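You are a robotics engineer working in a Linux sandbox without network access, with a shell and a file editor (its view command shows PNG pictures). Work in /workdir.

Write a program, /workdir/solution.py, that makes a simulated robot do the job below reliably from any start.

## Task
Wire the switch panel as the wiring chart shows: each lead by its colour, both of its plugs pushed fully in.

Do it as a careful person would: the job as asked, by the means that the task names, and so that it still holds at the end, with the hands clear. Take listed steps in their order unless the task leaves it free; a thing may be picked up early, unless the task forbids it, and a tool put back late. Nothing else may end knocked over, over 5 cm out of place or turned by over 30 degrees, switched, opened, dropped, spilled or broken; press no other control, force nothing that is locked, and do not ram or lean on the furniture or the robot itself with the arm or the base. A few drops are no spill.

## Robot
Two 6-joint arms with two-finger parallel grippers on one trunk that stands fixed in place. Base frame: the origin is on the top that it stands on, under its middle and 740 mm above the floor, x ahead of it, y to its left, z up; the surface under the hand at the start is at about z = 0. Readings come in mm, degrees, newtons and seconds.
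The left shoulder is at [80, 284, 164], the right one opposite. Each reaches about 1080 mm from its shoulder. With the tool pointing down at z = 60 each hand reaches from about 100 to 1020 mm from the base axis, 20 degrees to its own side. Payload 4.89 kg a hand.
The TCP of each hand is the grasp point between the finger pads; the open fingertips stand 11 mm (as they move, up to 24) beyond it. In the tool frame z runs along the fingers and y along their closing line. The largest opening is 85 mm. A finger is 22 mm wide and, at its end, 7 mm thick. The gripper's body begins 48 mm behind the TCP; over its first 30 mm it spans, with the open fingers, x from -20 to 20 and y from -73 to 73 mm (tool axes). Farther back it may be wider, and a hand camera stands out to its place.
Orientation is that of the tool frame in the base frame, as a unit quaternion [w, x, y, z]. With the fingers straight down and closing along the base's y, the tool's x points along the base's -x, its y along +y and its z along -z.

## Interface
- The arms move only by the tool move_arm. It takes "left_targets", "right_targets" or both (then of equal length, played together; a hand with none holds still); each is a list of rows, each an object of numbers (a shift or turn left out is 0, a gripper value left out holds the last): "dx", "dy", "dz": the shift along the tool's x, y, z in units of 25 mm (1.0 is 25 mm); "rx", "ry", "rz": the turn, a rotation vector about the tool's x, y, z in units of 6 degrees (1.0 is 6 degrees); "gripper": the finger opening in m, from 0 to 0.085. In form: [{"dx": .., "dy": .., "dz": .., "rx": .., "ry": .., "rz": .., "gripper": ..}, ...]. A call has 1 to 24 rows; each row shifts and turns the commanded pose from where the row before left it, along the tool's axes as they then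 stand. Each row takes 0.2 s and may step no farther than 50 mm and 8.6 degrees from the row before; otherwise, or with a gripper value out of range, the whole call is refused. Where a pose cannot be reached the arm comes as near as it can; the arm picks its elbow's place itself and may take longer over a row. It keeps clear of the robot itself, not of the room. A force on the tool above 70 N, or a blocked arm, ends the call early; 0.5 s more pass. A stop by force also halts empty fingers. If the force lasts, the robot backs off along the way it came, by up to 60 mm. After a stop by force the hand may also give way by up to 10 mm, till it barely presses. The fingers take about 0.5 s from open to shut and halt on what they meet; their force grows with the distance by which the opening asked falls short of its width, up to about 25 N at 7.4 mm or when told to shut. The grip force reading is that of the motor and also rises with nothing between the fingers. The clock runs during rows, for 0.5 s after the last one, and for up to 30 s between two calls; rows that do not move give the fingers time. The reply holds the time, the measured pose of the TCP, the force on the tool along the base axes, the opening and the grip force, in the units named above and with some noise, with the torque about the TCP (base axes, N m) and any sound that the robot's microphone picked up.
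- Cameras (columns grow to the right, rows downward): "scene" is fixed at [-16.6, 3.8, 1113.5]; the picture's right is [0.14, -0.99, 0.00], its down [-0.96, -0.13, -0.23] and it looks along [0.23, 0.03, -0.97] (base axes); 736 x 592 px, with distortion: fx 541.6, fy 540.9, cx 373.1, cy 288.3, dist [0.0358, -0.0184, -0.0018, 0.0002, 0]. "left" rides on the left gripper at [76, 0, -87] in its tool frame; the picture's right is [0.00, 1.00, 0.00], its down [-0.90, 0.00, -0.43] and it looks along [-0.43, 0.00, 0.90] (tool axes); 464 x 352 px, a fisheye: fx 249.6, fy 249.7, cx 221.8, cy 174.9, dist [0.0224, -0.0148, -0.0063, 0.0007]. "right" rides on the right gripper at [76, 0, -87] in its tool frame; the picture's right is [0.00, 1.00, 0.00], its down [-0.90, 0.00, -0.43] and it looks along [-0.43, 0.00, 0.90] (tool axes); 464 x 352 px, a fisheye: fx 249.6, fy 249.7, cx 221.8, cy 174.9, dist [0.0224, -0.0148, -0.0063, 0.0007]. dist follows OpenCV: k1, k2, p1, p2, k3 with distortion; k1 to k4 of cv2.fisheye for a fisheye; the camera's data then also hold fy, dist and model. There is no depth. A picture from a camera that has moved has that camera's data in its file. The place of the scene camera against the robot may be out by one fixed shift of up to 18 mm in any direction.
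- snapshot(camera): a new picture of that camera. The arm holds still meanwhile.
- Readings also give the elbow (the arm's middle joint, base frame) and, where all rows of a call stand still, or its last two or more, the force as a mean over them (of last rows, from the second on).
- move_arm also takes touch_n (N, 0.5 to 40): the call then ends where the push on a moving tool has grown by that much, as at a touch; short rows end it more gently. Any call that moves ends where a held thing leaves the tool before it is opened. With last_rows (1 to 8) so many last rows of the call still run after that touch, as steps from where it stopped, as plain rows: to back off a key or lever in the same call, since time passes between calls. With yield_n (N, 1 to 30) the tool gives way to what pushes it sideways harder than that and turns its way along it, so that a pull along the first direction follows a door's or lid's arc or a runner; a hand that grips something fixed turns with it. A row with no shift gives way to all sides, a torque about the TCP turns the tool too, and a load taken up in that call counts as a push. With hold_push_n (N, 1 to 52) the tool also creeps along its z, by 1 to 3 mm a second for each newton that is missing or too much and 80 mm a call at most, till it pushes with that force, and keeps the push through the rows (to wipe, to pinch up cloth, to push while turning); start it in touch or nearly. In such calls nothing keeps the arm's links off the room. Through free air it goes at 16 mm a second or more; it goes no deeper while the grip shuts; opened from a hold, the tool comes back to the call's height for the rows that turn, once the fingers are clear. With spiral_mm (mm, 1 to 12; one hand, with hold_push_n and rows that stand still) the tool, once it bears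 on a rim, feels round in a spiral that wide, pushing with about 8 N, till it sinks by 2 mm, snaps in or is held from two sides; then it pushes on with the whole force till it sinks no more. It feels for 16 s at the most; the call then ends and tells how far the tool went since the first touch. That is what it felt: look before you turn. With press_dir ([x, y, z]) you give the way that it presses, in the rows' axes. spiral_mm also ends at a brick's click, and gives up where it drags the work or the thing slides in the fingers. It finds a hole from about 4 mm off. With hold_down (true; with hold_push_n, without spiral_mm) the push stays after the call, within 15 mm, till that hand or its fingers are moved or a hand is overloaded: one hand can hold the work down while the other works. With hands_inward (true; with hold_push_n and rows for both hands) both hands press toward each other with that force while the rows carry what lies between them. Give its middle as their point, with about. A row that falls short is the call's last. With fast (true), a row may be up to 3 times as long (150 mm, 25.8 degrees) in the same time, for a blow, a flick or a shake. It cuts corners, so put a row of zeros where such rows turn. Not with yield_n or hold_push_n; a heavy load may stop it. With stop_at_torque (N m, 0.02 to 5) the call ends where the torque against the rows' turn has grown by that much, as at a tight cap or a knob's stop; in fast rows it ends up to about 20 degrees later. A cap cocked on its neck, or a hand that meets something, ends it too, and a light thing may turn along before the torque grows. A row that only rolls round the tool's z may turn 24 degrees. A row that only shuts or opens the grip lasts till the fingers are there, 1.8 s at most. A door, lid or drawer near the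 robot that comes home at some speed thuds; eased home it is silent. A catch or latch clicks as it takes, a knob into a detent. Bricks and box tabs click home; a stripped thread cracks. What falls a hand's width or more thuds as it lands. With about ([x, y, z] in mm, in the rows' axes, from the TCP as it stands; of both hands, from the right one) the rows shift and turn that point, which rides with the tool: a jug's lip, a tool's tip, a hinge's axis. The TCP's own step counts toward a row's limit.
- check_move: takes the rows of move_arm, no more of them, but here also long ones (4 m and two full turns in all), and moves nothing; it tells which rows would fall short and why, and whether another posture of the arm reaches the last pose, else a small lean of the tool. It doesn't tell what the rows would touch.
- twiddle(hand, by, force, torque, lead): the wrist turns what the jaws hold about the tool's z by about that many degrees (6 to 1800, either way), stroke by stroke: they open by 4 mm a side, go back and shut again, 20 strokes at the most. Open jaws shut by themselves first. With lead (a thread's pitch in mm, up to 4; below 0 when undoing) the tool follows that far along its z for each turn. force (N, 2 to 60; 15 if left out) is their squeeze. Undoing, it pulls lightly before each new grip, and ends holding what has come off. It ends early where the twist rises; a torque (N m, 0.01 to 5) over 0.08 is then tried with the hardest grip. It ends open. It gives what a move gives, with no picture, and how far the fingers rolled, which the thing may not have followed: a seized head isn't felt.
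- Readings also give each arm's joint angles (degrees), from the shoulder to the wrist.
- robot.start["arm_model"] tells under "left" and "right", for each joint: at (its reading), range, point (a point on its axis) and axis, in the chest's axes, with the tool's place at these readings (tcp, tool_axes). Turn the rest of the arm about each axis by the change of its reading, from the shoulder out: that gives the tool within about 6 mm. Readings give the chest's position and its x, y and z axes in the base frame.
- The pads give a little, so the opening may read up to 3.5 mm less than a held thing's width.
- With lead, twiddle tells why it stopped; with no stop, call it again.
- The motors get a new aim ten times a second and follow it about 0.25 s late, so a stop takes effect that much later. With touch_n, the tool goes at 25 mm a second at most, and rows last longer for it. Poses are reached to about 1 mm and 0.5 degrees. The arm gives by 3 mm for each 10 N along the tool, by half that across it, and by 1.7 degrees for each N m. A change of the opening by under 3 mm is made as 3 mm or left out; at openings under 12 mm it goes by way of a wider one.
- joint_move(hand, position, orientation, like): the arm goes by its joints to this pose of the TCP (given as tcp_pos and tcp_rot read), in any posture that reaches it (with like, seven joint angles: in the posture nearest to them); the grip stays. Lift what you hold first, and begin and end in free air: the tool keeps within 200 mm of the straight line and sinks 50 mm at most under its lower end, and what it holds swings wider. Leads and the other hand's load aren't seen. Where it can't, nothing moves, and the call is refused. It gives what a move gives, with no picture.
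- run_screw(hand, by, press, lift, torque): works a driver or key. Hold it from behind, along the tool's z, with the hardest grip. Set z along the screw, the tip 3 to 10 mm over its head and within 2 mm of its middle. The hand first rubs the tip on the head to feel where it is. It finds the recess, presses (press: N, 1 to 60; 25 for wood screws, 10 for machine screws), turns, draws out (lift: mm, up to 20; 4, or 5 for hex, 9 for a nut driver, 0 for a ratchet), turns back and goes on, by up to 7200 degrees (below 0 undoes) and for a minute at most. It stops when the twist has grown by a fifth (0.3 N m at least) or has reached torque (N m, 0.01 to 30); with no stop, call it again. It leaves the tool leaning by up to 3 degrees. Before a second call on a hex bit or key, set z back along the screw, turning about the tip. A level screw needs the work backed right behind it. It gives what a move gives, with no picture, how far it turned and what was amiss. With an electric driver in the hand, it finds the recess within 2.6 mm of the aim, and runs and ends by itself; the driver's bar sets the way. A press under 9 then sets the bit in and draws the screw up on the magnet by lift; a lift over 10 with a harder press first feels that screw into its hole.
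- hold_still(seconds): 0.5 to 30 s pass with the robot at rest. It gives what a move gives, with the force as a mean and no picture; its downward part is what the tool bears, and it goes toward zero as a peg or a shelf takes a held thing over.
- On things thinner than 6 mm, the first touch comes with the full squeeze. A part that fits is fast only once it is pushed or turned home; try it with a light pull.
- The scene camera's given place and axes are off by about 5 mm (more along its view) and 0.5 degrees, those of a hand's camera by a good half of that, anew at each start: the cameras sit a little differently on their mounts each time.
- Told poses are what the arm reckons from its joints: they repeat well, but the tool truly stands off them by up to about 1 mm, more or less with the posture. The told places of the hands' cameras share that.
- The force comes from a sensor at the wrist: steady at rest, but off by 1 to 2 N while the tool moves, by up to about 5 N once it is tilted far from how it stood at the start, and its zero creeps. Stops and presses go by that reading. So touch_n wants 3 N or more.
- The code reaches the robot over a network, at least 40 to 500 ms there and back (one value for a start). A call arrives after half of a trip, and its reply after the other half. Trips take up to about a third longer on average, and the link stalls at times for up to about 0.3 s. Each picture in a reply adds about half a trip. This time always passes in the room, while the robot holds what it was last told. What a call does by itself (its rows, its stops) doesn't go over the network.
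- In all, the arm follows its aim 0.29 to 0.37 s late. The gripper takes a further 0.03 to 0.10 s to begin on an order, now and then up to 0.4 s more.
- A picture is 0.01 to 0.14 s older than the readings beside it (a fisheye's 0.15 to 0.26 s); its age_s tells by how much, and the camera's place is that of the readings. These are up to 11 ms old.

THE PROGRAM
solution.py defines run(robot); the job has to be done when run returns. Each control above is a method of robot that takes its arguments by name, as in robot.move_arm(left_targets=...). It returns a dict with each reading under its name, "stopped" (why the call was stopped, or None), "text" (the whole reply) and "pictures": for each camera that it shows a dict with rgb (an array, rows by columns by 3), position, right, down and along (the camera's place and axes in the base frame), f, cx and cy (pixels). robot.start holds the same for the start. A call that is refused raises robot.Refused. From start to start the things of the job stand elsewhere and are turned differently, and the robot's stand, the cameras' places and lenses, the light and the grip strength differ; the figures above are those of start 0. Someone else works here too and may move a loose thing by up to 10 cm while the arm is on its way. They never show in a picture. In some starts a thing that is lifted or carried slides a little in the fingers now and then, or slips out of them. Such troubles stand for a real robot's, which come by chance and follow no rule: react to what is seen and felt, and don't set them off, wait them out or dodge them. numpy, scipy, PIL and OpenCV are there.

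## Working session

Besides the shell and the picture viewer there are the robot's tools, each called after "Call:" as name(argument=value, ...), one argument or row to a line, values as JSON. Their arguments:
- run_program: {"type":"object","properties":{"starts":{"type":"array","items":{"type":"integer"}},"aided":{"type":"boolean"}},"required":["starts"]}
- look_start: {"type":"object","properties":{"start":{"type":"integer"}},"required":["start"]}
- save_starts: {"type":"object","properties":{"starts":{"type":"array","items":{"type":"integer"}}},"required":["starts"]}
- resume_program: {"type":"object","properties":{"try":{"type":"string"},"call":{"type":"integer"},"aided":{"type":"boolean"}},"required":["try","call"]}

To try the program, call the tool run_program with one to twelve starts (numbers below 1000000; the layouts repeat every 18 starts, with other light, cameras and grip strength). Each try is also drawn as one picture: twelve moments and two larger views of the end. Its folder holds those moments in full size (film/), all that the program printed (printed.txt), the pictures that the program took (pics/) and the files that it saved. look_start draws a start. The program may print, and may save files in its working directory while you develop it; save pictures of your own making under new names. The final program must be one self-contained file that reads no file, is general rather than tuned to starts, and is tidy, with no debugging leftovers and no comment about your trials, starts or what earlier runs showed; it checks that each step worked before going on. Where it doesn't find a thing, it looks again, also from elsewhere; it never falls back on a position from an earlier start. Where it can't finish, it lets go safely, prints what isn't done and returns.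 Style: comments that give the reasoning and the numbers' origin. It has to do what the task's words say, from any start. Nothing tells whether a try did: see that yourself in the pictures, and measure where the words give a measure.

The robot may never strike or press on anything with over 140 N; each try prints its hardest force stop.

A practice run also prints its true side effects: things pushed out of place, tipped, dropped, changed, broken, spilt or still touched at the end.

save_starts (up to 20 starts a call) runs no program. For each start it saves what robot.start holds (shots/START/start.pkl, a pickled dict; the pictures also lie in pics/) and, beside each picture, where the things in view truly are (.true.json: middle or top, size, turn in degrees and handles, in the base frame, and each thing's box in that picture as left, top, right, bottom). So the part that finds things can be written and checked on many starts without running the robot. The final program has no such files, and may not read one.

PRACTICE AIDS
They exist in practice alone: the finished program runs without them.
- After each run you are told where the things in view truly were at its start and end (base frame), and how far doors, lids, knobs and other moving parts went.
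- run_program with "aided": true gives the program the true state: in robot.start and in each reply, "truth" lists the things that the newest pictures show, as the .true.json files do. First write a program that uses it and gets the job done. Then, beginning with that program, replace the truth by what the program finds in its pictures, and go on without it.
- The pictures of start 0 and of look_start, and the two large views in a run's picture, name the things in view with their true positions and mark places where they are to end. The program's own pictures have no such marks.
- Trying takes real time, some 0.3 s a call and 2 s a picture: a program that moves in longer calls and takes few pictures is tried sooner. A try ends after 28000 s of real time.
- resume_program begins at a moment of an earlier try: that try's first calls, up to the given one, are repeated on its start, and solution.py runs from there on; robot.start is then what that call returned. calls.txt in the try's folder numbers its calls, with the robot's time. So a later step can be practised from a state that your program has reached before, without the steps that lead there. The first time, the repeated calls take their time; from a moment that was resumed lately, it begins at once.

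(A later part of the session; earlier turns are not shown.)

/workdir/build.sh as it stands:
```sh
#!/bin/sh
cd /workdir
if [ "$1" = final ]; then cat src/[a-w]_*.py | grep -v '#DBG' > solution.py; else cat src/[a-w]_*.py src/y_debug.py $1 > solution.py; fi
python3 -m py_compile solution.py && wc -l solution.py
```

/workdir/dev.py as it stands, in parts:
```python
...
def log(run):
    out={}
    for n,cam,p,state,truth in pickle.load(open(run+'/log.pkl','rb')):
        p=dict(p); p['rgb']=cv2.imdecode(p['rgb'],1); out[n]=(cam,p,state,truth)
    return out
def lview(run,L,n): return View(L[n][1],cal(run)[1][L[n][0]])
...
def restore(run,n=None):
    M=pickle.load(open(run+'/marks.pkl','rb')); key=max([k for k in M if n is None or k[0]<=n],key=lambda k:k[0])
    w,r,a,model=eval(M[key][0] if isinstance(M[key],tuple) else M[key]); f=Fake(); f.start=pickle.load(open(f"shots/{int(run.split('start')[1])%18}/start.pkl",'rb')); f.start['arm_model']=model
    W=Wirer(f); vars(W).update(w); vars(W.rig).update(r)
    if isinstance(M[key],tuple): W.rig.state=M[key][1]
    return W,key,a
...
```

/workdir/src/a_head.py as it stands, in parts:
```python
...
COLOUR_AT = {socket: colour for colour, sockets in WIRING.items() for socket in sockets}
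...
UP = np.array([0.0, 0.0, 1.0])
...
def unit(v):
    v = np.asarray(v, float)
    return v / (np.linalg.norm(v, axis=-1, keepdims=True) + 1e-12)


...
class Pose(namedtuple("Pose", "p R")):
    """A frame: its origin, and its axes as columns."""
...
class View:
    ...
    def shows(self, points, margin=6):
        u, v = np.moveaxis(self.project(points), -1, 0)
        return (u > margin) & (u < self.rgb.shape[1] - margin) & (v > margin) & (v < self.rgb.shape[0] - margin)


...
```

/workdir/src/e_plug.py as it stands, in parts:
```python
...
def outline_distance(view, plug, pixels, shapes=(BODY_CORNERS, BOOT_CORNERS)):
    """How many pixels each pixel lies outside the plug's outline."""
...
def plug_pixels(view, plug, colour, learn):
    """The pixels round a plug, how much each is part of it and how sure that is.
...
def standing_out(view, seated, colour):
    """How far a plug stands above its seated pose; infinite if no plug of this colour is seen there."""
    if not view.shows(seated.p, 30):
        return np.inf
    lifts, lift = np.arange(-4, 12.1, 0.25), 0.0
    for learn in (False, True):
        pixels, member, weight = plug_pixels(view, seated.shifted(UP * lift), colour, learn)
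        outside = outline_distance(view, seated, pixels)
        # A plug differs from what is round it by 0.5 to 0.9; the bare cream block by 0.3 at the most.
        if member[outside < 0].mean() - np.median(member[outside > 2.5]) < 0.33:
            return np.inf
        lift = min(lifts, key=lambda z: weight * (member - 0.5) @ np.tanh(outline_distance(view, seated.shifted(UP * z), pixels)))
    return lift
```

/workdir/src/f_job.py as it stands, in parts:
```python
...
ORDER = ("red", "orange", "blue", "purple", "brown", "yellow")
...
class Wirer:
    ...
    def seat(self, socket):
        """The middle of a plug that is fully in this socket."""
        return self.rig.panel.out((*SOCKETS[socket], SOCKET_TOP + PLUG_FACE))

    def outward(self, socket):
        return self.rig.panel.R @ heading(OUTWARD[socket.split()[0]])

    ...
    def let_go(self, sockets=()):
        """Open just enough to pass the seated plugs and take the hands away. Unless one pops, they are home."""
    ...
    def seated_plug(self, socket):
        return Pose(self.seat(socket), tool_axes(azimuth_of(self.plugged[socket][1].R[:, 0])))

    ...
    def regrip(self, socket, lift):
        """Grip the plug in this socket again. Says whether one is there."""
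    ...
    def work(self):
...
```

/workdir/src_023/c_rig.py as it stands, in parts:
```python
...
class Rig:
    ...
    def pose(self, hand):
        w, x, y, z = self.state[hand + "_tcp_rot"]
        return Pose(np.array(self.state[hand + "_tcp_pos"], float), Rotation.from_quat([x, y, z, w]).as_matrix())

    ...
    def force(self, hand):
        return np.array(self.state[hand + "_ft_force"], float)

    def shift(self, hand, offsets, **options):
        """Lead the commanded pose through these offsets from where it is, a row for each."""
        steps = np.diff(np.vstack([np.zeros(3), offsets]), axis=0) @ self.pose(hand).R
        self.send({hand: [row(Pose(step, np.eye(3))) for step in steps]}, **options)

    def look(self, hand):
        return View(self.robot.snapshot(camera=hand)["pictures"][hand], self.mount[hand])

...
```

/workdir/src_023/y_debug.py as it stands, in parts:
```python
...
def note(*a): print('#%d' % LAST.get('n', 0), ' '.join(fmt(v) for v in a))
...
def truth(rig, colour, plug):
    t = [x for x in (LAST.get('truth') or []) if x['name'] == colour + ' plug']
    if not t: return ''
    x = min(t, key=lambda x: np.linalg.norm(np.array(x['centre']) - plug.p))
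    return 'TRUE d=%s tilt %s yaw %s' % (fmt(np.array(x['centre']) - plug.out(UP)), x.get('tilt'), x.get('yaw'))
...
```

```bash
cd /workdir && sed -n 381,760p src/f_job.py; cat src/y_debug.py
```

```text
            rig.move({hand: grasp(plug, 60)}, step=15)
            raise Trouble("the plug was not caught by its faces")
        self.take(hand, plug)
        self.ready.add(hand)

    def abreast(self):
        """Both hands side by side over the station, leaning apart, the cord in a low arch between them."""
        def axes(hand):
            flipped = self.held[hand].R[0, 2] < 0
            azimuth = azimuth_of(self.rig.pose(hand).R[:, 0]) if flipped else OWN_SIDE[hand]
            return leaning(OWN_SIDE[hand], 30) @ tool_axes(azimuth)

        return {h: placing(self.held[h].p, self.station + 75 * heading(OWN_SIDE[h]) + 120 * UP, axes(h)) for h in HANDS}

    def hand_over(self, giver):
        """Bring the giver's plug to where it will hang from the other hand, so that it barely swings, and let go."""
        rig, taker = self.rig, OTHER[giver]
        middle, aside = self.abreast(), heading(OWN_SIDE[giver])
        routes = []
        # A cord that leaves on the camera's side would hook on it unless the hand leans farther away.
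        for more in (28, 18, 8) if self.held[giver].R[0, 2] < 0 else (0,):
            low = placing(self.held[giver].p, self.station + 12 * aside + 22 * UP, leaning(OWN_SIDE[giver], more) @ middle[giver].R)
            routes.append([middle, {taker: self.holding(self.held[taker], self.station, OWN_SIDE[taker]), giver: low},
                           {giver: low.shifted(60 * aside + 30 * UP)}])
        route = max(routes, key=lambda route: min(8, rig.route_clearance(route, PLUG_ROOF)))
        note('hand_over', [rig.route_clearance(r, PLUG_ROOF) for r in routes])  #DBG
        if rig.route_clearance(route, PLUG_ROOF) < 0:
            raise Trouble("no room to hand the lead over")
        for leg in route[:2]:
            rig.move(leg, step=20, step_turn=6, rest=2)
            self.check_hold()
        self.release([giver], 34)
        rig.wait(1.5)
        rig.move(route[2], step=10)

    def take_both(self, colour):
        """From whatever the hands hold now, get a plug into each, fit for plugging in."""
        if not self.held:
            self.pick(colour)
        if len(self.held) == 1:
            holder, = self.held
            self.hang(holder)
            self.catch(colour, OTHER[holder])
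        for hand in HANDS:
            self.check_hold()
            if hand not in self.ready:
                self.hand_over(hand)
                self.catch(colour, hand)
        self.check_hold()

    def lay_down(self):
        """Lay the lead in hand out on a free stretch of the bench."""
        rig = self.rig
        if len(self.held) == 2:
            self.hand_over(min(HANDS, key=self.widths.get))
        hand, = self.held
        self.hang(hand, tidiness=0.4)
        rig.travel({OTHER[hand]: rig.parking(OTHER[hand])})
        here, start = rig.pose(hand), self.station * (1, 1, 0)

        def route(end):
            # The free plug lands first. A held plug's pin may stand 20 mm out beyond the fingertips.
            return [{hand: here.shifted(-130 * UP)}] + [{hand: placing(FINGERTIP, end + z * UP, here.R)} for z in (130, 26)]

        ends = [start + length * heading(azimuth) for length in (150, 70) for azimuth in range(0, 360, 30)]
        end = max(ends, key=lambda end: 4 * min(30, rig.route_clearance(route(end))) + self.elbow_room([end, (start + end) / 2])
                  - 0.1 * np.linalg.norm(end - rig.panel.p) + 0.2 * np.linalg.norm(end - start))
        for leg in route(end):
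            rig.move(leg, step=15)
        self.release([hand], 40)
        self.fell = (start + end) / 2
        self.withdraw()

    # -- plugging in

    def seat(self, socket):
        """The middle of a plug that is fully in this socket."""
        return self.rig.panel.out((*SOCKETS[socket], SOCKET_TOP + PLUG_FACE))

    def outward(self, socket):
        return self.rig.panel.R @ heading(OUTWARD[socket.split()[0]])

    def approach(self, sockets, seated, out, top):
        """Down outside of the sockets and then in from the side, which sweeps other cords off them."""
        # The pin's tip stays 10 mm above the heat sink and ends 8 mm above the socket.
        return [{h: pose.shifted(UP * up + aside * self.outward(sockets[h])) for h, pose in seated.items()}
                for up, aside in ((top, out), (60, out), (26, out), (20, 0))]

    def plan_carry(self, colour):
        """Each hand's socket, its pose with the plug seated, and the route there."""
        rig, options = self.rig, []
        for pair in itertools.permutations(WIRING[colour]):
            sockets, choices = dict(zip(HANDS, pair)), []
            for hand in HANDS:
                plug, seat = self.held[hand], self.seat(sockets[hand])
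                # Leaning out from the panel avoids cords; leaning apart leaves the lead untwisted.
                best = azimuth_of(self.outward(sockets[hand]) + unit(seat - self.seat(sockets[OTHER[hand]])))
                poses = [(s, placing(plug.p, seat, tool_axes(best + s) @ plug.R.T)) for s in range(-135, 136, 15)]
                choices.append([(swing, pose) for swing, pose in poses if rig.clearance({hand: pose}, 0) > 8])
            for (a, left), (b, right) in itertools.product(*choices):
                seated = {"left": left, "right": right}
                room = rig.clearance(seated, 0)
                if room > 8:
                    merit = min(room, 20) - 0.1 * np.hypot(a, b) + self.whim() / 2
                    options += [(merit + 0.15 * out, sockets, seated, out) for out in (30, 15, 0)]
        for merit, sockets, seated, out in sorted(options, key=lambda option: -option[0])[:300]:
            route = [self.abreast()] + self.approach(sockets, seated, out, 160)
            room = rig.route_clearance(route + [{h: seated[h]} for h in HANDS], 0, hopeless=0)
            if room >= min(8, rig.clearance(rig.poses(), 0) - 1):
                note('carry', merit, list(sockets.values()), [azimuth_of(g.R[:, 0]) for g in seated.values()], out, room)  #DBG
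                return sockets, seated, route
        raise Trouble("no clear way to the sockets")

    def carry(self, route):
        for leg in route[:-2]:
            self.rig.move(leg, step=25, step_turn=6, rest=2)
            self.check_hold()
        for leg in route[-2:]:
            if not self.rig.feel(leg, 8):
                raise Trouble("something is in the way over the panel")
        self.check_hold()

    def press_home(self, hand, idle):
        """Push a started plug till it sinks no more, then take the load off."""
        rig = self.rig
        axes = rig.pose(hand).R
        # The pin has 0.4 mm of play and cocks in its hole, most easily in the plane of the pads,
        # where the plug pivots; a wiggle carries it through straight again and again.
        phases = np.r_[np.arange(17) * np.pi / 4, 0, 0]
        wiggle = np.outer(1.5 * np.sin(phases), unit(axes[:, 2] * (1, 1, 0))) + np.outer(0.8 * np.sin(phases / 2), axes[:, 1])
        for count, push in enumerate((20, 22, 24, 26)):    # it takes about 10 N, and slides in the fingers from about 35
            before = rig.pose(hand).p[2]
            rig.shift(hand, wiggle, hold_push_n=push, press_dir=[float(v) for v in -axes[2]])
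            note('    press', rig.pose(hand).p - self.aim, rig.force(hand) - idle, rig.sounds)  #DBG
            if count and before - rig.pose(hand).p[2] < 0.25 and "snap" in rig.sounds:
                break
        for _ in range(2):      # the arm gives by some 0.2 mm a newton
            rig.shift(hand, [(rig.force(hand) - idle) * (0.15, 0.15, 0.24)] * 3)

    def insert(self, hand, seated):
        """Push the held plug in from above its socket. Says whether it snapped home and stayed."""
        rig = self.rig
        idle = rig.force(hand)
        rig.sounds.clear()
        above = seated.p + 15 * UP - rig.pose(hand).p       # the pin's tip is then 3 mm over the socket
        rig.shift(hand, np.outer((0.4, 0.7, 1, 1), above), touch_n=8)
        if not rig.state["stopped"]:
            rig.shift(hand, np.outer(np.linspace(1, 8, 6), -UP))
        note('    start', rig.pose(hand).p - seated.p, rig.force(hand) - idle)  #DBG
        if rig.state["stopped"] or (rig.force(hand) - idle)[2] > 12:    # a pin in its hole meets 5 N here, one on the rim 18
            rig.shift(hand, np.zeros((3, 3)), hold_push_n=14, spiral_mm=5, press_dir=[float(v) for v in -seated.R[2]])
            note('    spiral', rig.pose(hand).p - seated.p, rig.force(hand) - idle)  #DBG
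        self.press_home(hand, idle)
        return rig.sounds[-1:] == ["snap"]

    def plug_in(self, hand, socket, seated):
        """Insert the plug; if it stays out, a cord may lie under it, so sweep in again from farther out."""
        rig = self.rig
        colour = COLOUR_AT[socket]; self.aim = seated.p  #DBG
        for sweeps in ((45, 30, 15, 0), (15, 0), ()):
            rig.look(hand)  #DBG
            note('plug_in', hand, socket, azimuth_of(seated.R[:, 0]), truth(rig, colour, rig.pose(hand).then(self.held[hand])))  #DBG
            home = self.insert(hand, seated)
            rig.look(hand)  #DBG
            note('  in', home, truth(rig, colour, Pose(self.seat(socket), np.diag([1, -1, -1]))))  #DBG
            self.check_hold()
            if home:
                return
            if sweeps:
                routes = [[{hand: rig.pose(hand).shifted(30 * UP)}] + self.approach({hand: socket}, {hand: seated}, out, 70)
                          for out in sweeps]
                route = max(routes, key=lambda route: min(6, rig.route_clearance(route, 0)))
                rig.move(route[0], step=4)
                self.carry(route[1:])
        self.ready.discard(hand)
        self.missed = True      # most likely it does not sit in the fingers where it should
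        raise Trouble(f"the plug did not go into {socket}")

    def draw_out(self, hand):
        """Draw an open hand out from between the cords. Says whether it came free."""
        rig = self.rig

        def clearest(poses):
            return {hand: max(poses, key=lambda pose: min(6, rig.route_clearance([{hand: pose}], 0)))}

        for _ in range(3):
            # At the end of this pull the knuckles are above the reach of any loop.
            start = rig.pose(hand)
            idle = np.array(rig.state[hand + "_wrist_torque"])
            if rig.feel(clearest([drawn_back(start, back).shifted(up * UP) for back, up in ((75, 0), (40, 30), (0, 65))]), 5):
                return True
            # A loop has caught behind a knuckle. The torque tells which; leaning that way slips it off.
            side = np.sign((rig.state[hand + "_wrist_torque"] - idle) @ start.R[:, 0]) * start.R[:, 1]
            rig.move({hand: start}, step=8)
            rig.move(clearest([placing(FINGERTIP, start.out(FINGERTIP) + 6 * UP, leaning(azimuth_of(side), lean) @ start.R)
                               for lean in (22, 12, 0)]), step=5, step_turn=4)
        return False

    def let_go(self, sockets=()):
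        """Open just enough to pass the seated plugs and take the hands away. Unless one pops, they are home."""
        rig, hands = self.rig, list(self.held)
        rig.sounds.clear()
        self.release(hands, AJAR)
        rig.feel({hand: drawn_back(rig.pose(hand), 28) for hand in hands}, 8)
        # A hand that is still caught has more room to lean once the other one is up.
        for hand in [hand for hand in hands if not self.draw_out(hand)]:
            self.draw_out(hand)
        for h in hands: rig.look(h)  #DBG
        self.withdraw()
        if "pop" not in rig.sounds:
            self.doubtful -= set(sockets)

    def withdraw(self):
        """Raise hands that are low, which also draws a plug that they hold."""
        rig = self.rig
        for height, step in ((110, 8), (160, 20)):
            low = {h: pose.shifted(UP * (height - pose.p[2])) for h, pose in rig.poses().items() if pose.p[2] < height - 20}
            if low:
                rig.move(low, step=step)

    def wire(self, colour):
        """Take the lead and plug it in. After a setback, go on from what the hands then hold."""
        rig, stuck = self.rig, 0
        self.failures, self.blocked = 0, []
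        for _ in range(14):
            with reported(f"{colour} lead"):
                self.withdraw()
                # After two setbacks the hold itself may be at fault, and a hold on the cord is no use.
                if stuck > 1 or any(self.widths[hand] < PLUG_WIDTH - 2 for hand in self.held):
                    stuck = 0
                    self.lay_down()
                self.take_both(colour)
                sockets, seated, route = self.plan_carry(colour)
                self.carry(route)
                for hand in HANDS:
                    self.plug_in(hand, sockets[hand], seated[hand])
                self.plugged.update({sockets[hand]: (hand, rig.pose(hand)) for hand in HANDS})
                self.doubtful.update(WIRING[colour])
                del self.lying[colour]
                self.let_go(WIRING[colour])
            if colour not in self.lying:
                return
            own_fault = not self.take_stock()
            self.failures += own_fault
            stuck = stuck + own_fault if self.held else 0
            if self.failures > 5:
                break
        self.put_away()

    def put_away(self):
        """Empty the hands: by laying the lead down, and only if that cannot be done by opening them."""
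        for _ in range(3):
            with reported("putting a lead down"):
                self.take_stock()
                self.withdraw()
                if self.held:
                    self.lay_down()
        if self.held:
            self.release(list(self.held), AJAR)

    # -- checking

    def seated_plug(self, socket):
        return Pose(self.seat(socket), tool_axes(azimuth_of(self.plugged[socket][1].R[:, 0])))

    def inspect(self):
        """How far each plug stands out of its socket, as seen from its side of the panel."""
        lifts = dict.fromkeys(self.plugged, np.inf)
        readings = {socket: [] for socket in lifts}
        # Cords hide plugs in part, so one that seems to be out gets more looks.
        for side, swing in itertools.product(sorted(set(OUTWARD.values())), (0, 35, -35)):
            plugs = [socket for socket in lifts if OUTWARD[socket.split()[0]] == side and lifts[socket] > SEEN_HOME]
            if plugs:
                azimuth = azimuth_of(self.rig.panel.R[:, 0]) + side + swing
                stances = [(azimuth + more, pitch) for pitch in (-30, -20, -10) for more in (0, 20, -20, 40, -40)]
                for _, view in self.look_at(np.mean([self.seat(socket) for socket in plugs], 0), stances):
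                    empty = [list(SOCKETS)[number] for number in sight_sockets(view, self.rig.panel, 3)[0]]
                    for socket in plugs:
                        seen = readings[socket]
                        seen.append(np.inf if socket in empty else standing_out(view, self.seated_plug(socket), COLOUR_AT[socket]))
                        # Its own cord can pass for a plug, so each look that finds none cancels the best one.
                        lifts[socket] = sorted(seen + [np.inf])[seen.count(np.inf)]
        note('inspect', list(lifts.values()))  #DBG
        return lifts

    def regrip(self, socket, lift):
        """Grip the plug in this socket again. Says whether one is there."""
        rig = self.rig
        hand, pose = self.plugged[socket]
        pose = pose.shifted(UP * (min(lift, 7) if SEEN_HOME < lift < np.inf else 2))
        self.aim = pose.p  #DBG
        rig.grip({hand: AJAR + 4})
        hover = max([drawn_back(pose, back).shifted(up * UP) for back, up in ((110, 0), (65, 40), (28, 70))],
                    key=lambda hover: min(8, rig.clearance({hand: hover}, 0)))
        rig.travel({hand: hover, OTHER[hand]: rig.parking(OTHER[hand])})
        if rig.feel({hand: drawn_back(pose, 28)}, 6) and rig.feel({hand: pose}, 6):
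            rig.grip({hand: 0})
        note('regrip', socket, rig.width(hand))  #DBG
        self.take(hand, self.seated_plug(socket))
        if abs(rig.width(hand) - PLUG_WIDTH) > 2:
            self.let_go()
        return hand in self.held

    def mend(self):
        """Press doubtful plugs home. If one has come out, take hold of its lead and name it."""
        lifts = self.inspect()
        self.doubtful |= {socket for socket, lift in lifts.items() if lift > SEEN_HOME}
        for socket in sorted(self.doubtful, key=lifts.get, reverse=True):
            colour = COLOUR_AT[socket]
            with reported(f"plug in {socket}"):
                if not self.regrip(socket, lifts[socket]):
                    other, = set(WIRING[colour]) - {socket}
                    with reported(f"plug in {other}"):
                        self.regrip(other, lifts[other])
                    del self.plugged[socket], self.plugged[other]
                    self.doubtful -= {socket, other}
                    self.lying[colour], self.fell = [], self.seat(socket)
                    return colour
                hand, = self.held
                self.press_home(hand, self.rig.force(hand))
                self.let_go([socket])
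            if self.held:
                self.let_go()
        return None

    def work(self):
        self.survey()
        self.search(ORDER)
        turns, spare_checks = dict.fromkeys(ORDER, 0), 2

        def urgency(colour):
            """A lead whose plugs lie under another's cord, or that has failed, waits for the others."""
            return turns[colour], max(0.03, min([s.crowding[0] for s in self.lying[colour]], default=1))

        for _ in range(3 * len(ORDER)):
            waiting = [colour for colour in self.lying if turns[colour] < 2]
            colour = self.mend() if self.doubtful or not waiting else None
            colour = colour or min(waiting, key=urgency, default=None)
            if colour:
                turns[colour] += 1
                self.wire(colour)
                self.fell = None
            elif self.doubtful and spare_checks:
                spare_checks -= 1
            else:
                return
        raise Trouble("the leads keep coming loose")


def run(robot):
    wirer, faults = Wirer(robot), ["the panel is not checked"]
    with reported("stopped early"):
        wirer.work()
        faults = []
    with reported("clearing the hands"):
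        if wirer.held:
            wirer.put_away()
        wirer.withdraw()
        wirer.rig.travel({hand: wirer.rig.parking(hand) for hand in HANDS})
    faults += [f"the {colour} lead is not wired" for colour in wirer.lying]
    faults += [f"the plug in {socket} may not be fully in" for socket in sorted(wirer.doubtful)]
    print("Not done: " + "; ".join(faults) if faults else "All six leads are wired.")


import pickle
np.set_printoptions(precision=1, suppress=True, linewidth=200)
LAST = {}
def fmt(a):
    if isinstance(a, (float, np.floating)): return '%.2f' % a
    if isinstance(a, np.ndarray): return '[' + ' '.join(('%.2f' if abs(a).max() <= 1.0 else '%.1f') % v for v in a.ravel()) + ']' if a.size else '[]'
    if isinstance(a, (list, tuple)): return '(' + ' '.join(fmt(v) for v in a) + ')'
    return str(a)
def note(*a): print('#%d' % LAST.get('n', 0), ' '.join(fmt(v) for v in a))
def keep(name, what): pickle.dump(what, open(name + '.pkl', 'wb'))
def truth(rig, colour, plug):
    t = [x for x in (LAST.get('truth') or []) if x['name'] == colour + ' plug']
    if not t: return ''
    x = min(t, key=lambda x: np.linalg.norm(np.array(x['centre']) - plug.p))
    return 'TRUE d=%s tilt %s yaw %s' % (fmt(np.array(x['centre']) - plug.out(UP)), x.get('tilt'), x.get('yaw'))
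class Spy:
    def __init__(self, robot): self._r = robot
    def __getattr__(self, name):
        f = getattr(self._r, name)
        if name in ('start', 'Refused'): return f
        def call(**k):
            r = f(**k); LAST['n'] = LAST.get('n', 0) + 1
            if r.get('truth'): LAST['truth'] = r['truth']['things'] if isinstance(r['truth'], dict) else r['truth']
            if name == 'snapshot':
                p = dict(r['pictures'][k['camera']]); p['rgb'] = cv2.imencode('.png', p['rgb'])[1]
                LOG.append((LAST['n'], k['camera'], p, {a: b for a, b in (LAST.get('state') or {}).items() if a not in ('pictures', 'text')}, LAST.get('truth')))
            else:
                LAST['state'] = r
                if r.get('stopped'): note('      STOP', r['stopped'][:110])
                for l in r['text'].splitlines():
                    if 'heard' in l and 'snap' not in l or 'out of reach' in l: note('      ' + l[:200])
            return r
        return call
LOG = []
MARKS = {}
def marked(name):
    f = getattr(Wirer, name)
    def g(self, *a, **k):
        with np.printoptions(precision=6, threshold=10**6):
            MARKS.setdefault((LAST.get('n', 0), name), (repr(({k: v for k, v in vars(self).items() if k not in ('rig', 'random') and 'View' not in repr(v)},
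                {k: v for k, v in vars(self.rig).items() if k not in ('robot', 'state', 'arms')}, a, self.rig.robot.start.get('arm_model'))), {a: b for a, b in self.rig.state.items() if a != 'pictures'}))
        return f(self, *a, **k)
    setattr(Wirer, name, g)
for name in ('wire', 'pick', 'hang', 'catch', 'hand_over', 'plan_carry', 'plug_in', 'let_go', 'mend'):
    if hasattr(Wirer, name): marked(name)
_run = run
def run(robot):
    try: _run(Spy(robot))
    except Exception:
        import traceback; print(traceback.format_exc()[-900:])
    keep('log', LOG); keep('marks', MARKS)
    print('end at', LAST['state'].get('time_s'), '\n' + ' ' * 3000)
```

```bash
cd /workdir && cat res.py; echo ----; cat t23.py; echo ----; cat t28.py; echo ---; cat e.sh f.sh p.sh; ls runs | tail -5; tail -40 solution.py | cut -c1-220
```

```text
# res.py run:start call < code  : build a solution.py that resumes there (W, rig, args are given)
import sys,pickle,os,textwrap
r,s=sys.argv[1].split(':'); run=f'runs/{int(r):03d}_start{s}'; M=pickle.load(open(run+'/marks.pkl','rb')); n=int(sys.argv[2])
key=max([k for k in M if k[0]<=n],key=lambda k:k[0]); print('mark',key)
open('/tmp/res_tail.py','w').write(f'''

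from numpy import array, float64, float32
def _run(robot):
    w, r, args, model = {M[key][0]}
    robot.start['arm_model'] = model
    LAST['n'] = {n}; LAST['state'] = robot.start
    W = Wirer(robot); vars(W).update(w); rig = W.rig; vars(rig).update(r)
'''+textwrap.indent(sys.stdin.read(),'    '))
os.system('./build.sh /tmp/res_tail.py')
----
from dev import *
from collections import defaultdict
R=defaultdict(list)
for run in sorted(glob.glob('runs/02[34]_start*')):
    L=log(run); W,k,a=restore(run); panel=W.rig.panel
    for n,full in [(n,0) for n in sorted(L)[2:8]]+[(n,1) for n in sorted(L) if n>k[0]]:
        v=lview(run,L,n)
        for s in W.plugged:
            c=COLOUR_AT[s]; seat=W.seated_plug(s)
            if not v.shows(seat.p,30) or full and unit((v.pose.p-seat.p)*(1,1,0))@W.outward(s)<.6: continue
            px,m,w=plug_pixels(v,seat,c,False); d=outline_distance(v,seat,px); like=m[d<0].mean()-np.median(m[d>2.5])
            o=np.arange(-1.5,1.6,.5); rgb=v.sample(seat.p-12*UP+grid(o,o,0)).reshape(-1,3); dk=rgb[rgb.max(1).argmin()]
            q=px[d<0].astype(int); med=np.median(v.rgb[q[:,1],q[:,0]].max(1))
            R[s,full].append((like,likeness(dk,c),dk.max()/med,np.ptp(dk)/med))
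for s in COLOUR_AT:
    a,b=np.array(R[s,0]),np.array(R[s,1]); a=a[a[:,0]>.15] if (a[:,0]>.15).any() else a[:1]*np.nan
    print('%-9s n%d empty like %s dark %s chroma %s | full con %s like %s dark %s chroma %s'%(s,len(a),*[np.percentile(a[:,i],[90,100]) for i in (1,2,3)],*[np.percentile(b[:,i],[10,25]) for i in (0,1,2,3)]))
----
from dev import *
exec(open('t22.py').read().split('for n in')[0])
run='runs/028_start26'; L=log(run); W,k,a=restore(run,500); rig=W.rig; rig.state=dict(L[500][2]); hand='right'
V=[lview(run,L,n) for n in (496,498,500)]; p=rough_plug('yellow',V,W.station-45,W.station+45,24); plug,_=fit_plug('yellow',V,p,(0,30,60))
def grasp(plug,back=0): return placing(GRASP.p+back*UP,plug.p,plug.R@GRASP.R.T)
def info(plug):
  for roll in range(0,360,90):
    p=plug.then(Pose(np.zeros(3),turn([0,0,roll]))); g=grasp(p); b=p.out(-35*UP)
    yield (roll,'lean %.0f az %.0f'%(np.degrees(np.arccos(-g.R[2,2])),azimuth_of(-g.R[:,2])%360),'pref %.1f'%(p.R[:,0]@heading(270)),round(rig.route_clearance([{hand:grasp(p,40)},{hand:g}],66)),round(gap(hand_balls(g,40)[12:],balls(b,b+200*UP,2,20))),parts(rig,{**rig.poses(),hand:g},66)[1],'roll %.0f'%rig.arms[hand].wrist(g)[3])
for i in info(plug): print(*i)
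rng=np.random.default_rng(0)
for tilt in (0,10,20,30,40):
    ok=[]
    for _ in range(40):
        R=turn(tilt*heading(rng.uniform(0,360)))@tool_axes(rng.uniform(0,90)); ok.append(any(i[3]>3 and i[4]>-5 for i in info(Pose(plug.p,R))))
    print(tilt,np.mean(ok))
---
#!/bin/bash
# events only
for r in runs/$(printf %03d $1)_start${2:-*}; do echo "== $r  spirals $(grep -c ' spiral' $r/printed.txt)"; grep -E 'lead: |plug in |picture: |early|clearing|putting|out of reach|regrip|fallen|heard|in False|inspect|Error|Not done|wired|survey' $r/printed.txt | sed -E 's/; the commanded.*//; s/the force on the tool changed by as much as was asked/TOUCH/; s/stopped in row/row/; s/ +/ /g' | sed -E '/inspect/ s/\([A-Z-]+ [A-Z0-9]+ ([-0-9.inf]+)\)/\1/g' | cut -c1-130 | uniq -c | sed -E 's/^ +1 //; s/^ +//'; done
f () { W=${W:-135} ./p.sh $1 $2 | awk -v a=$3 -v b=$4 '/^#/{n=substr($1,2)+0} n>=a&&n<=b' | grep -v "${X:-STOP\|press}" | sed -E 's/the force on the tool.*/TOUCH/; s/ +/ /g'; }
#!/bin/bash
# p.sh run [start] [grep pattern]
for r in runs/$(printf %03d $1)_start${2:-*}; do echo "== $r"; grep -v '^ *$' $r/printed.txt | grep -v '^ *[~^]*$' | grep -E -- "${3:-.}" | cut -c1-${W:-170}; done
026_start26
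027_start26
028_start26
029_start26
030_start26
       [-0.022993, -0.99963 ,  0.014531],
       [-0.505737, -0.000908, -0.862687]]))), 'BOARD M1': ('left', Pose(p=array([347.3, -48.4,  61.7]), R=array([[ 0.856145,  0.118223, -0.50303 ],
       [ 0.101447, -0.992987, -0.060713],
       [-0.50668 ,  0.000948, -0.862134]]))), 'CUT-OUT 1': ('right', Pose(p=array([258.3, -67. ,  62. ]), R=array([[-0.858005, -0.11188 ,  0.501308],
       [-0.096228,  0.993722,  0.057076],
       [-0.504546,  0.000732, -0.863384]]))), 'MAINS N': ('left', Pose(p=array([341.4,  85.8,  62.6]), R=array([[-0.007686,  0.999948, -0.006713],
       [ 0.862909,  0.00324 , -0.505349],
       [-0.505301, -0.009676, -0.862889]]))), 'BOARD N': ('right', Pose(p=array([346.1, -91.3,  61.3]), R=array([[ 0.615526, -0.704515, -0.353251],
       [-0.611137, -0.709689,  0.350504],
       [-0.497633,  0.00014 , -0.867387]]))), 'BOARD M2': ('left', Pose(p=array([343.5,  30.3,  62.3]), R=array([[ 0.6046  ,  0.736155, -0.304196],
       [ 0.639809, -0.676311, -0.365031],
       [-0.47445 ,  0.02607 , -0.879896]]))), 'MOTOR B': ('right', Pose(p=array([ 352. , -149.9,   61.5]), R=array([[ 0.029457, -0.999446, -0.015483],
       [-0.857374, -0.033226,  0.51362 ],
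       [-0.51385 , -0.001856, -0.857878]]))), 'MAINS L': ('left', Pose(p=array([305. ,  87.7,  63. ]), R=array([[ 0.278946,  0.946184, -0.164091],
       [ 0.811298, -0.323619, -0.486894],
       [-0.513794,  0.00269 , -0.857909]]))), 'SWITCH 1': ('right', Pose(p=array([258.8,  27.2,  62. ]), R=array([[-0.648306, -0.655933,  0.386589],
       [-0.56561 ,  0.754812,  0.332181],
       [-0.50969 , -0.003304, -0.860352]]))), 'CUT-OUT 2': ('left', Pose(p=array([ 257.7, -103.3,   61.9]), R=array([[-0.819342,  0.320268,  0.475508],
       [ 0.274036,  0.947311, -0.165851],
       [-0.50357 , -0.005583, -0.863936]]))), 'MOTOR A': ('right', Pose(p=array([ 316.1, -149.3,   62.3]), R=array([[ 0.381391, -0.899539, -0.213002],
       [-0.782613, -0.436833,  0.443501],
       [-0.491993, -0.002449, -0.870596]])))}, 'doubtful': set(), 'failures': 0, 'aim': array([ 316.559138, -149.149295,   61.847696])}, {'mount': {'left': array([-0.879828, -1.653559,  2.039154,  0.173823,  0.261718,  0
       [ 0.004292,  0.999991,  0.      ],
       [ 0.      ,  0.      ,  1.      ]])), 'chart': Pose(p=array([ 481., -147.,    0.]), R=array([[ 0.882645,  0.026177,  0.469311],
       [-0.023113,  0.999657, -0.012289],
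       [-0.469472,  0.      ,  0.882948]])), 'sounds': ['snap']}, (), {'left': {'at': [-13.72, 0.23, 0.0, 101.22, 101.44, 89.99, -13.76], 'range': [[-170.0, 170.0], [-95.0, 112.0], [0.0, 0.0], [2.0, 164.0], [-66.0, 273.0
    robot.start['arm_model'] = model
    LAST['n'] = 492; LAST['state'] = robot.start
    W = Wirer(robot); vars(W).update(w); rig = W.rig; vars(rig).update(r)
    for socket, up, aside in (("CUT-OUT 1", 25, 20),):
        W.regrip(socket, 0); hand, = W.held; f0 = rig.force(hand)
        for i in range(5):
            rig.shift(hand, [UP] * 3); note('pull', rig.force(hand) - f0, rig.sounds)
        rig.shift(hand, np.outer(np.linspace(0.1, 1, 8), up * UP)); rig.shift(hand, [aside * W.outward(socket)] * 2)
        W.let_go(); rig.look(hand)
        note('spoiled', socket, truth(rig, COLOUR_AT[socket], Pose(W.seat(socket), np.diag([1, -1, -1]))))
    Wirer.survey = lambda self: None
    s = Wirer.search; Wirer.search = lambda self, wanted: None if wanted is ORDER else s(self, wanted)
    W.work()
    note('left', list(W.lying), W.doubtful)
```

```bash
cd /workdir && cat dev.py && cat > t29.py <<'EOF'
from dev import *
from collections import defaultdict
R=defaultdict(list)
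for run in sorted(glob.glob('runs/02[34]_start*')):
    L=log(run); W,k,a=restore(run); panel=W.rig.panel
    for n in [n for n in sorted(L) if n>k[0]]:
        v=lview(run,L,n)
        for s in W.plugged:
            c=COLOUR_AT[s]; seat=W.seated_plug(s)
            if not v.shows(seat.p,30) or unit((v.pose.p-seat.p)*(1,1,0))@W.outward(s)<.6: continue
            px,m,w=plug_pixels(v,seat,c,False); d=outline_distance(v,seat,px); like=m[d<0].mean()-np.median(m[d>2.5])
            R[s].append(like)
            if like<0.6: print(run,n,s,round(like,2))
print(sum(map(len,R.values())))
EOF
./build.sh && python3 t29.py
```

```text
import glob,json,pickle,os,sys,time
exec(''.join(open(f).read() for f in sorted(glob.glob('/workdir/src/[a-w]_*.py'))))
from mont import montage
np.set_printoptions(precision=2,suppress=True,linewidth=170)
def load(png):
    p=json.load(open(png[:-4]+'.json')); p['rgb']=cv2.imread(png)[:,:,::-1].copy(); return p
def pics(run): return sorted([f for f in glob.glob(run+'/pics/*.png') if 'scene' not in f and '/000_' not in f],key=lambda f:int(os.path.basename(f).split('_')[0]))
def cal(run):
    p,m=pickle.load(open(run+'/cal.pkl','rb'))[:2]; return Pose(*p),m
def view(f):
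    return View(load(f),cal(os.path.dirname(os.path.dirname(f)))[1]['left' if 'left' in f else 'right'])
def runof(prefix): return glob.glob(f'/workdir/runs/{prefix}')[0] if '_' in prefix else sorted(glob.glob(f'/workdir/runs/{prefix}*'))[0]
def log(run):
    out={}
    for n,cam,p,state,truth in pickle.load(open(run+'/log.pkl','rb')):
        p=dict(p); p['rgb']=cv2.imdecode(p['rgb'],1); out[n]=(cam,p,state,truth)
    return out
def lview(run,L,n): return View(L[n][1],cal(run)[1][L[n][0]])
def tool(L,n,h=None):
    h=h or L[n][0]; s=L[n][2]; w,x,y,z=s[h+'_tcp_rot']; return Pose(np.array(s[h+'_tcp_pos'],float),Rotation.from_quat([x,y,z,w]).as_matrix())
from numpy import array, float64, float32
class Fake: pass
def restore(run,n=None):
    M=pickle.load(open(run+'/marks.pkl','rb')); key=max([k for k in M if n is None or k[0]<=n],key=lambda k:k[0])
    w,r,a,model=eval(M[key][0] if isinstance(M[key],tuple) else M[key]); f=Fake(); f.start=pickle.load(open(f"shots/{int(run.split('start')[1])%18}/start.pkl",'rb')); f.start['arm_model']=model
    W=Wirer(f); vars(W).update(w); vars(W.rig).update(r)
    if isinstance(M[key],tuple): W.rig.state=M[key][1]
    return W,key,a
def setpose(rig,h,p):
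    x,y,z,w=Rotation.from_matrix(p.R).as_quat(); rig.state[h+'_tcp_pos']=p.p; rig.state[h+'_tcp_rot']=[w,x,y,z]
1585 solution.py
runs/023_start7 508 CUT-OUT 2 0.56
220
```

```bash
cd /workdir && python3 - <<'EOF'
s=open('src/e_plug.py').read()
old='''        # A plug differs from what is round it by 0.5 to 0.9; the bare cream block by 0.3 at the most.
        if member[outside < 0].mean() - np.median(member[outside > 2.5]) < 0.33:'''
new='''        # A plug differs from what is round it by 0.6 to 0.9; an empty socket under a cord by 0.5 at the most.
        if member[outside < 0].mean() - np.median(member[outside > 2.5]) < 0.55:'''
if old in s:
    open('src/e_plug.py','w').write(s.replace(old,new))
print(new in open('src/e_plug.py').read())
EOF
cat > pull.txt <<'EOF'
for socket, up, aside in (("CUT-OUT 1", 25, 20),):
    W.regrip(socket, 0); hand, = W.held; f0 = rig.force(hand)
    for i in range(5):
        rig.shift(hand, [UP] * 3); note('pull', rig.force(hand) - f0, rig.sounds)
    rig.shift(hand, np.outer(np.linspace(0.1, 1, 8), up * UP)); rig.shift(hand, [aside * W.outward(socket)] * 2)
    W.let_go(); rig.look(hand)
    note('spoiled', socket, truth(rig, COLOUR_AT[socket], Pose(W.seat(socket), np.diag([1, -1, -1]))))
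Wirer.survey = lambda self: None
s = Wirer.search; Wirer.search = lambda self, wanted: None if wanted is ORDER else s(self, wanted)
W.work()
note('left', list(W.lying), W.doubtful)
EOF
python3 res.py 24:26 492 < pull.txt; ls runs | grep 024
```

```text
True
1632 solution.py
mark (492, 'mend')
024_start19
024_start21
024_start22
024_start26
024_start27
024_start28
024_start30
024_start31
024_start34
024_start35
```

Call:
resume_program(
  try="024_start26",
  call=492,
  aided=true,
)

```text
start 26: the program ran to its end; ended at 1158 s after 128 calls; force stops 0; side effects: none; picture: runs/031_start26/film.png
truly, at the start (base frame, mm): brown lead middle [150.0, 216.0, 3.0]; brown plug middle [108.0, 141.0, 6.0], turned -101.0 degrees; brown plug middle [151.0, 130.0, 6.0], turned -109.0 degrees; red lead middle [195.0, -341.0, 3.0]; red plug middle [204.0, -255.0, 6.0], turned -111.0 degrees; red plug middle [245.0, -271.0, 6.0], turned -109.0 degrees; blue lead middle [296.0, 257.0, 3.0]; blue plug middle [286.0, 172.0, 6.0], turned -80.0 degrees; blue plug middle [329.0, 178.0, 6.0], turned -85.0 degrees; orange lead middle [305.0, -359.0, 3.0]; orange plug middle [285.0, -276.0, 6.0], turned -97.0 degrees; orange plug middle [329.0, -277.0, 6.0], turned -93.0 degrees; yellow lead middle [486.0, 243.0, 3.0]; yellow plug middle [467.0, 160.0, 6.0], turned -90.0 degrees; yellow plug middle [511.0, 161.0, 6.0], turned -94.0 degrees; purple lead middle [427.0, -326.0, 3.0]
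truly, at the end (base frame, mm): brown lead middle [319.0, 37.0, 97.0]; brown plug middle [303.0, 82.0, 41.0], turned 72.0 degrees; brown plug middle [263.0, 31.0, 41.0], turned -140.0 degrees; red lead middle [306.0, -48.0, 59.0]; red plug middle [263.0, -7.0, 41.0], turned 11.0 degrees; red plug middle [341.0, -11.0, 41.0], turned 179.0 degrees; blue lead middle [307.0, -4.0, 76.0]; blue plug middle [341.0, -87.0, 41.0], turned -45.0 degrees; blue plug middle [341.0, 82.0, 41.0], turned 90.0 degrees; orange lead middle [297.0, -27.0, 64.0]; orange plug middle [341.0, -49.0, 41.0], turned -83.0 degrees; orange plug middle [263.0, -67.0, 41.0], turned 6.0 degrees; yellow lead middle [261.0, -149.0, 101.0]; yellow plug middle [313.0, -144.0, 41.0], turned -64.0 degrees; yellow plug middle [263.0, -105.0, 41.0], turned 161.0 degrees; purple lead middle [370.0, -58.0, 81.0]
```

```bash
cd /workdir && . ./f.sh; f 31 26 492 700
```

```text
#497 regrip CUT-OUT 1 12.00
#498 pull [-0.3 0.1 -3.5] (snap)
#499 pull [-0.8 -0.1 -7.6] (snap)
#500 pull [-1.9 -0.2 -11.2] (snap)
#501 pull [-2.5 -0.4 -11.2] (snap)
#502 pull [-2.5 -0.4 -11.3] (snap)
#503 heard: pop
#509 spoiled CUT-OUT 1 TRUE d=[-41.8 -24.7 -20.0] tilt 22 yaw 17.0
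#526 inspect (1.75 -0.50 -0.25 inf 3.50 0.50 0.75 2.25 3.25 3.25 3.25 2.00)
#531 regrip CUT-OUT 1 0.00
#541 regrip BOARD M1 12.00
#542 heard: pop
#543 station (34.20 [400.0 -320.0 140.0])
#554 catch right ([-10.0 17.5 0.0] [-0.22 0.21 -0.95])
#554 fit [-8.8 17.8 0.2] [-0.18 0.34 -0.92] 54.68 [0.08 0.02 0.05] TRUE d=[-0.01 0.87 0.74] tilt 22 yaw 55.0
#557 fit [-8.8 17.8 0.3] [-0.17 0.35 -0.92] 58.52 [0.08 0.02 0.05 0.09] TRUE d=[-0.02 0.84 0.64] tilt 22 yaw 55.0
#559 fit [-8.8 17.7 0.5] [-0.18 0.34 -0.92] 58.51 [0.08 0.02 0.05 0.10 0.14] TRUE d=[-0.03 0.99 0.38] tilt 22 yaw 55.0
#562 width 12.00 [4.3 0.8 19.5] TRUE d=[0.97 0.99 -0.62] tilt 22 yaw 55.0
#562 hand_over (68.92)
#575 catch left ([-17.5 -5.0 15.0] [0.54 -0.23 -0.81])
#575 fit [-15.9 -7.5 12.4] [0.42 -0.46 -0.78] 60.58 [0.07 0.09 0.07] TRUE d=[0.4 -1.0 -0.6] tilt 39 yaw -23.0
#578 fit [-15.6 -7.1 12.9] [0.42 -0.47 -0.78] 66.18 [0.07 0.10 0.06 0.09] TRUE d=[0.2 -1.4 -1.1] tilt 39 yaw -23.0
#580 fit [-15.6 -7.2 12.9] [0.41 -0.47 -0.78] 65.10 [0.07 0.10 0.06 0.09 0.04] TRUE d=[0.2 -1.3 -1.1] tilt 39 yaw -23.0
#583 width 12.00 [4.3 0.3 19.6] TRUE d=[0.2 -1.3 -1.1] tilt 38 yaw -24.0
#583 carry 24.50 (BOARD M1 CUT-OUT 1) (6.74 -173.26) 30 27.60
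#589 plug_in left BOARD M1 6.74 TRUE d=[-0.6 0.2 -1.2] tilt 1 yaw -83.0
#591 start [-0.4 -0.5 8.3] [-0.5 0.4 4.3]
#596 in True TRUE d=[-0.67 0.01 0.00] tilt 0 yaw -83.0
#597 plug_in right CUT-OUT 1 -173.26 TRUE d=[0.06 -0.48 -0.80] tilt 2 yaw 7.0
#599 start [0.3 0.4 7.8] [-2.0 0.2 4.2]
#604 in True TRUE d=[-0.75 0.34 0.00] tilt 1 yaw 6.0
#620 inspect (3.00 -1.00 3.75 -0.25 0.25 1.50 3.50 2.50 1.75 1.50 -0.25 2.25)
#620 left () set()
end at 1157.5 
```

View /workdir/runs/031_start26/film.png

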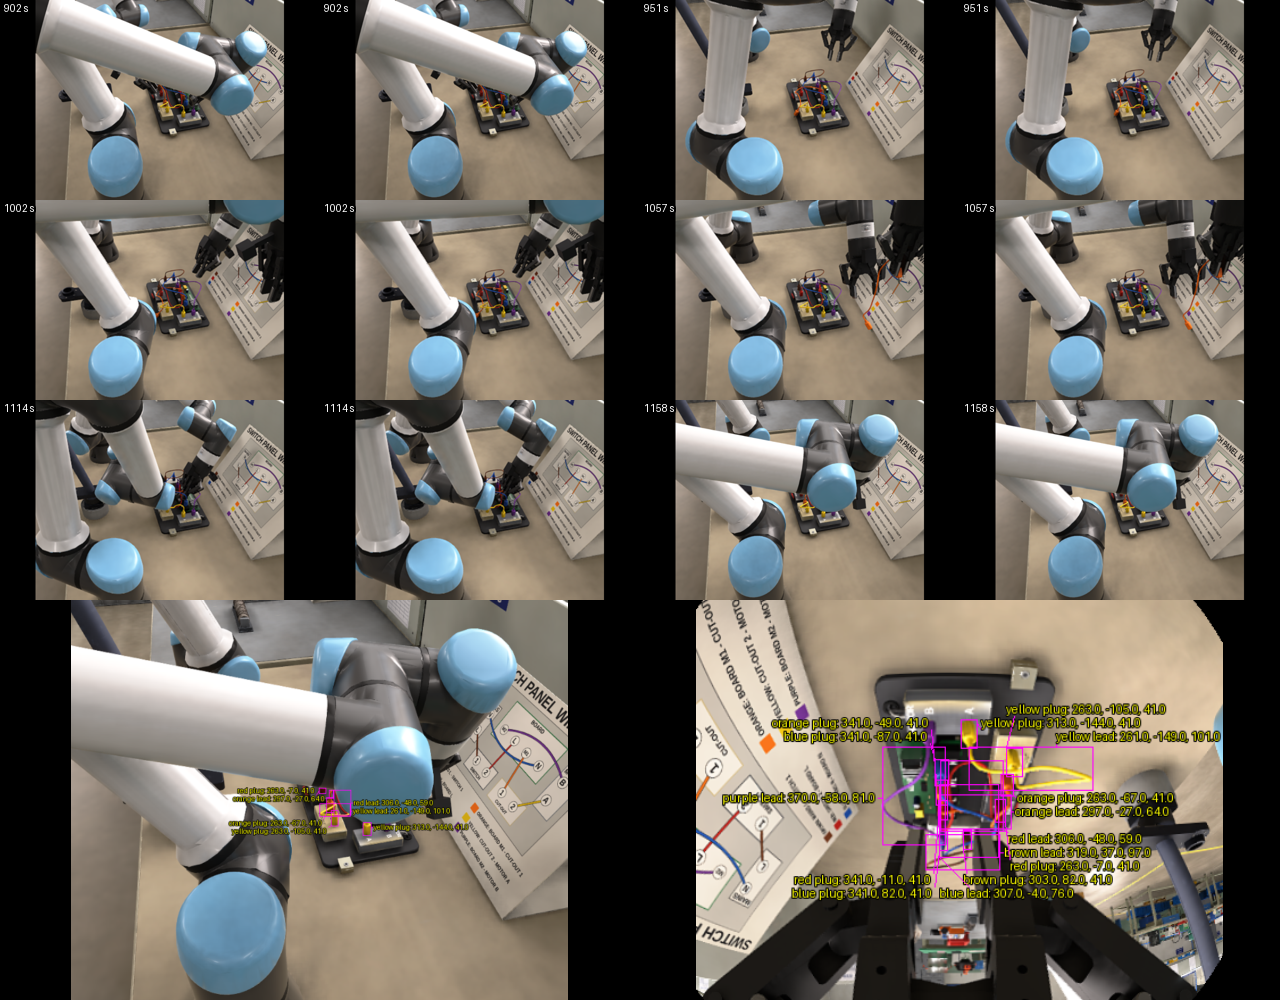

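```bash
cd /workdir && ./build.sh && rm -rf src_031 && cp -r src src_031 && tail -5 solution.py | cut -c1-150
```

```text
1585 solution.py
    try: _run(Spy(robot))
    except Exception:
        import traceback; print(traceback.format_exc()[-900:])
    keep('log', LOG); keep('marks', MARKS)
    print('end at', LAST['state'].get('time_s'), '\n' + ' ' * 3000)
```

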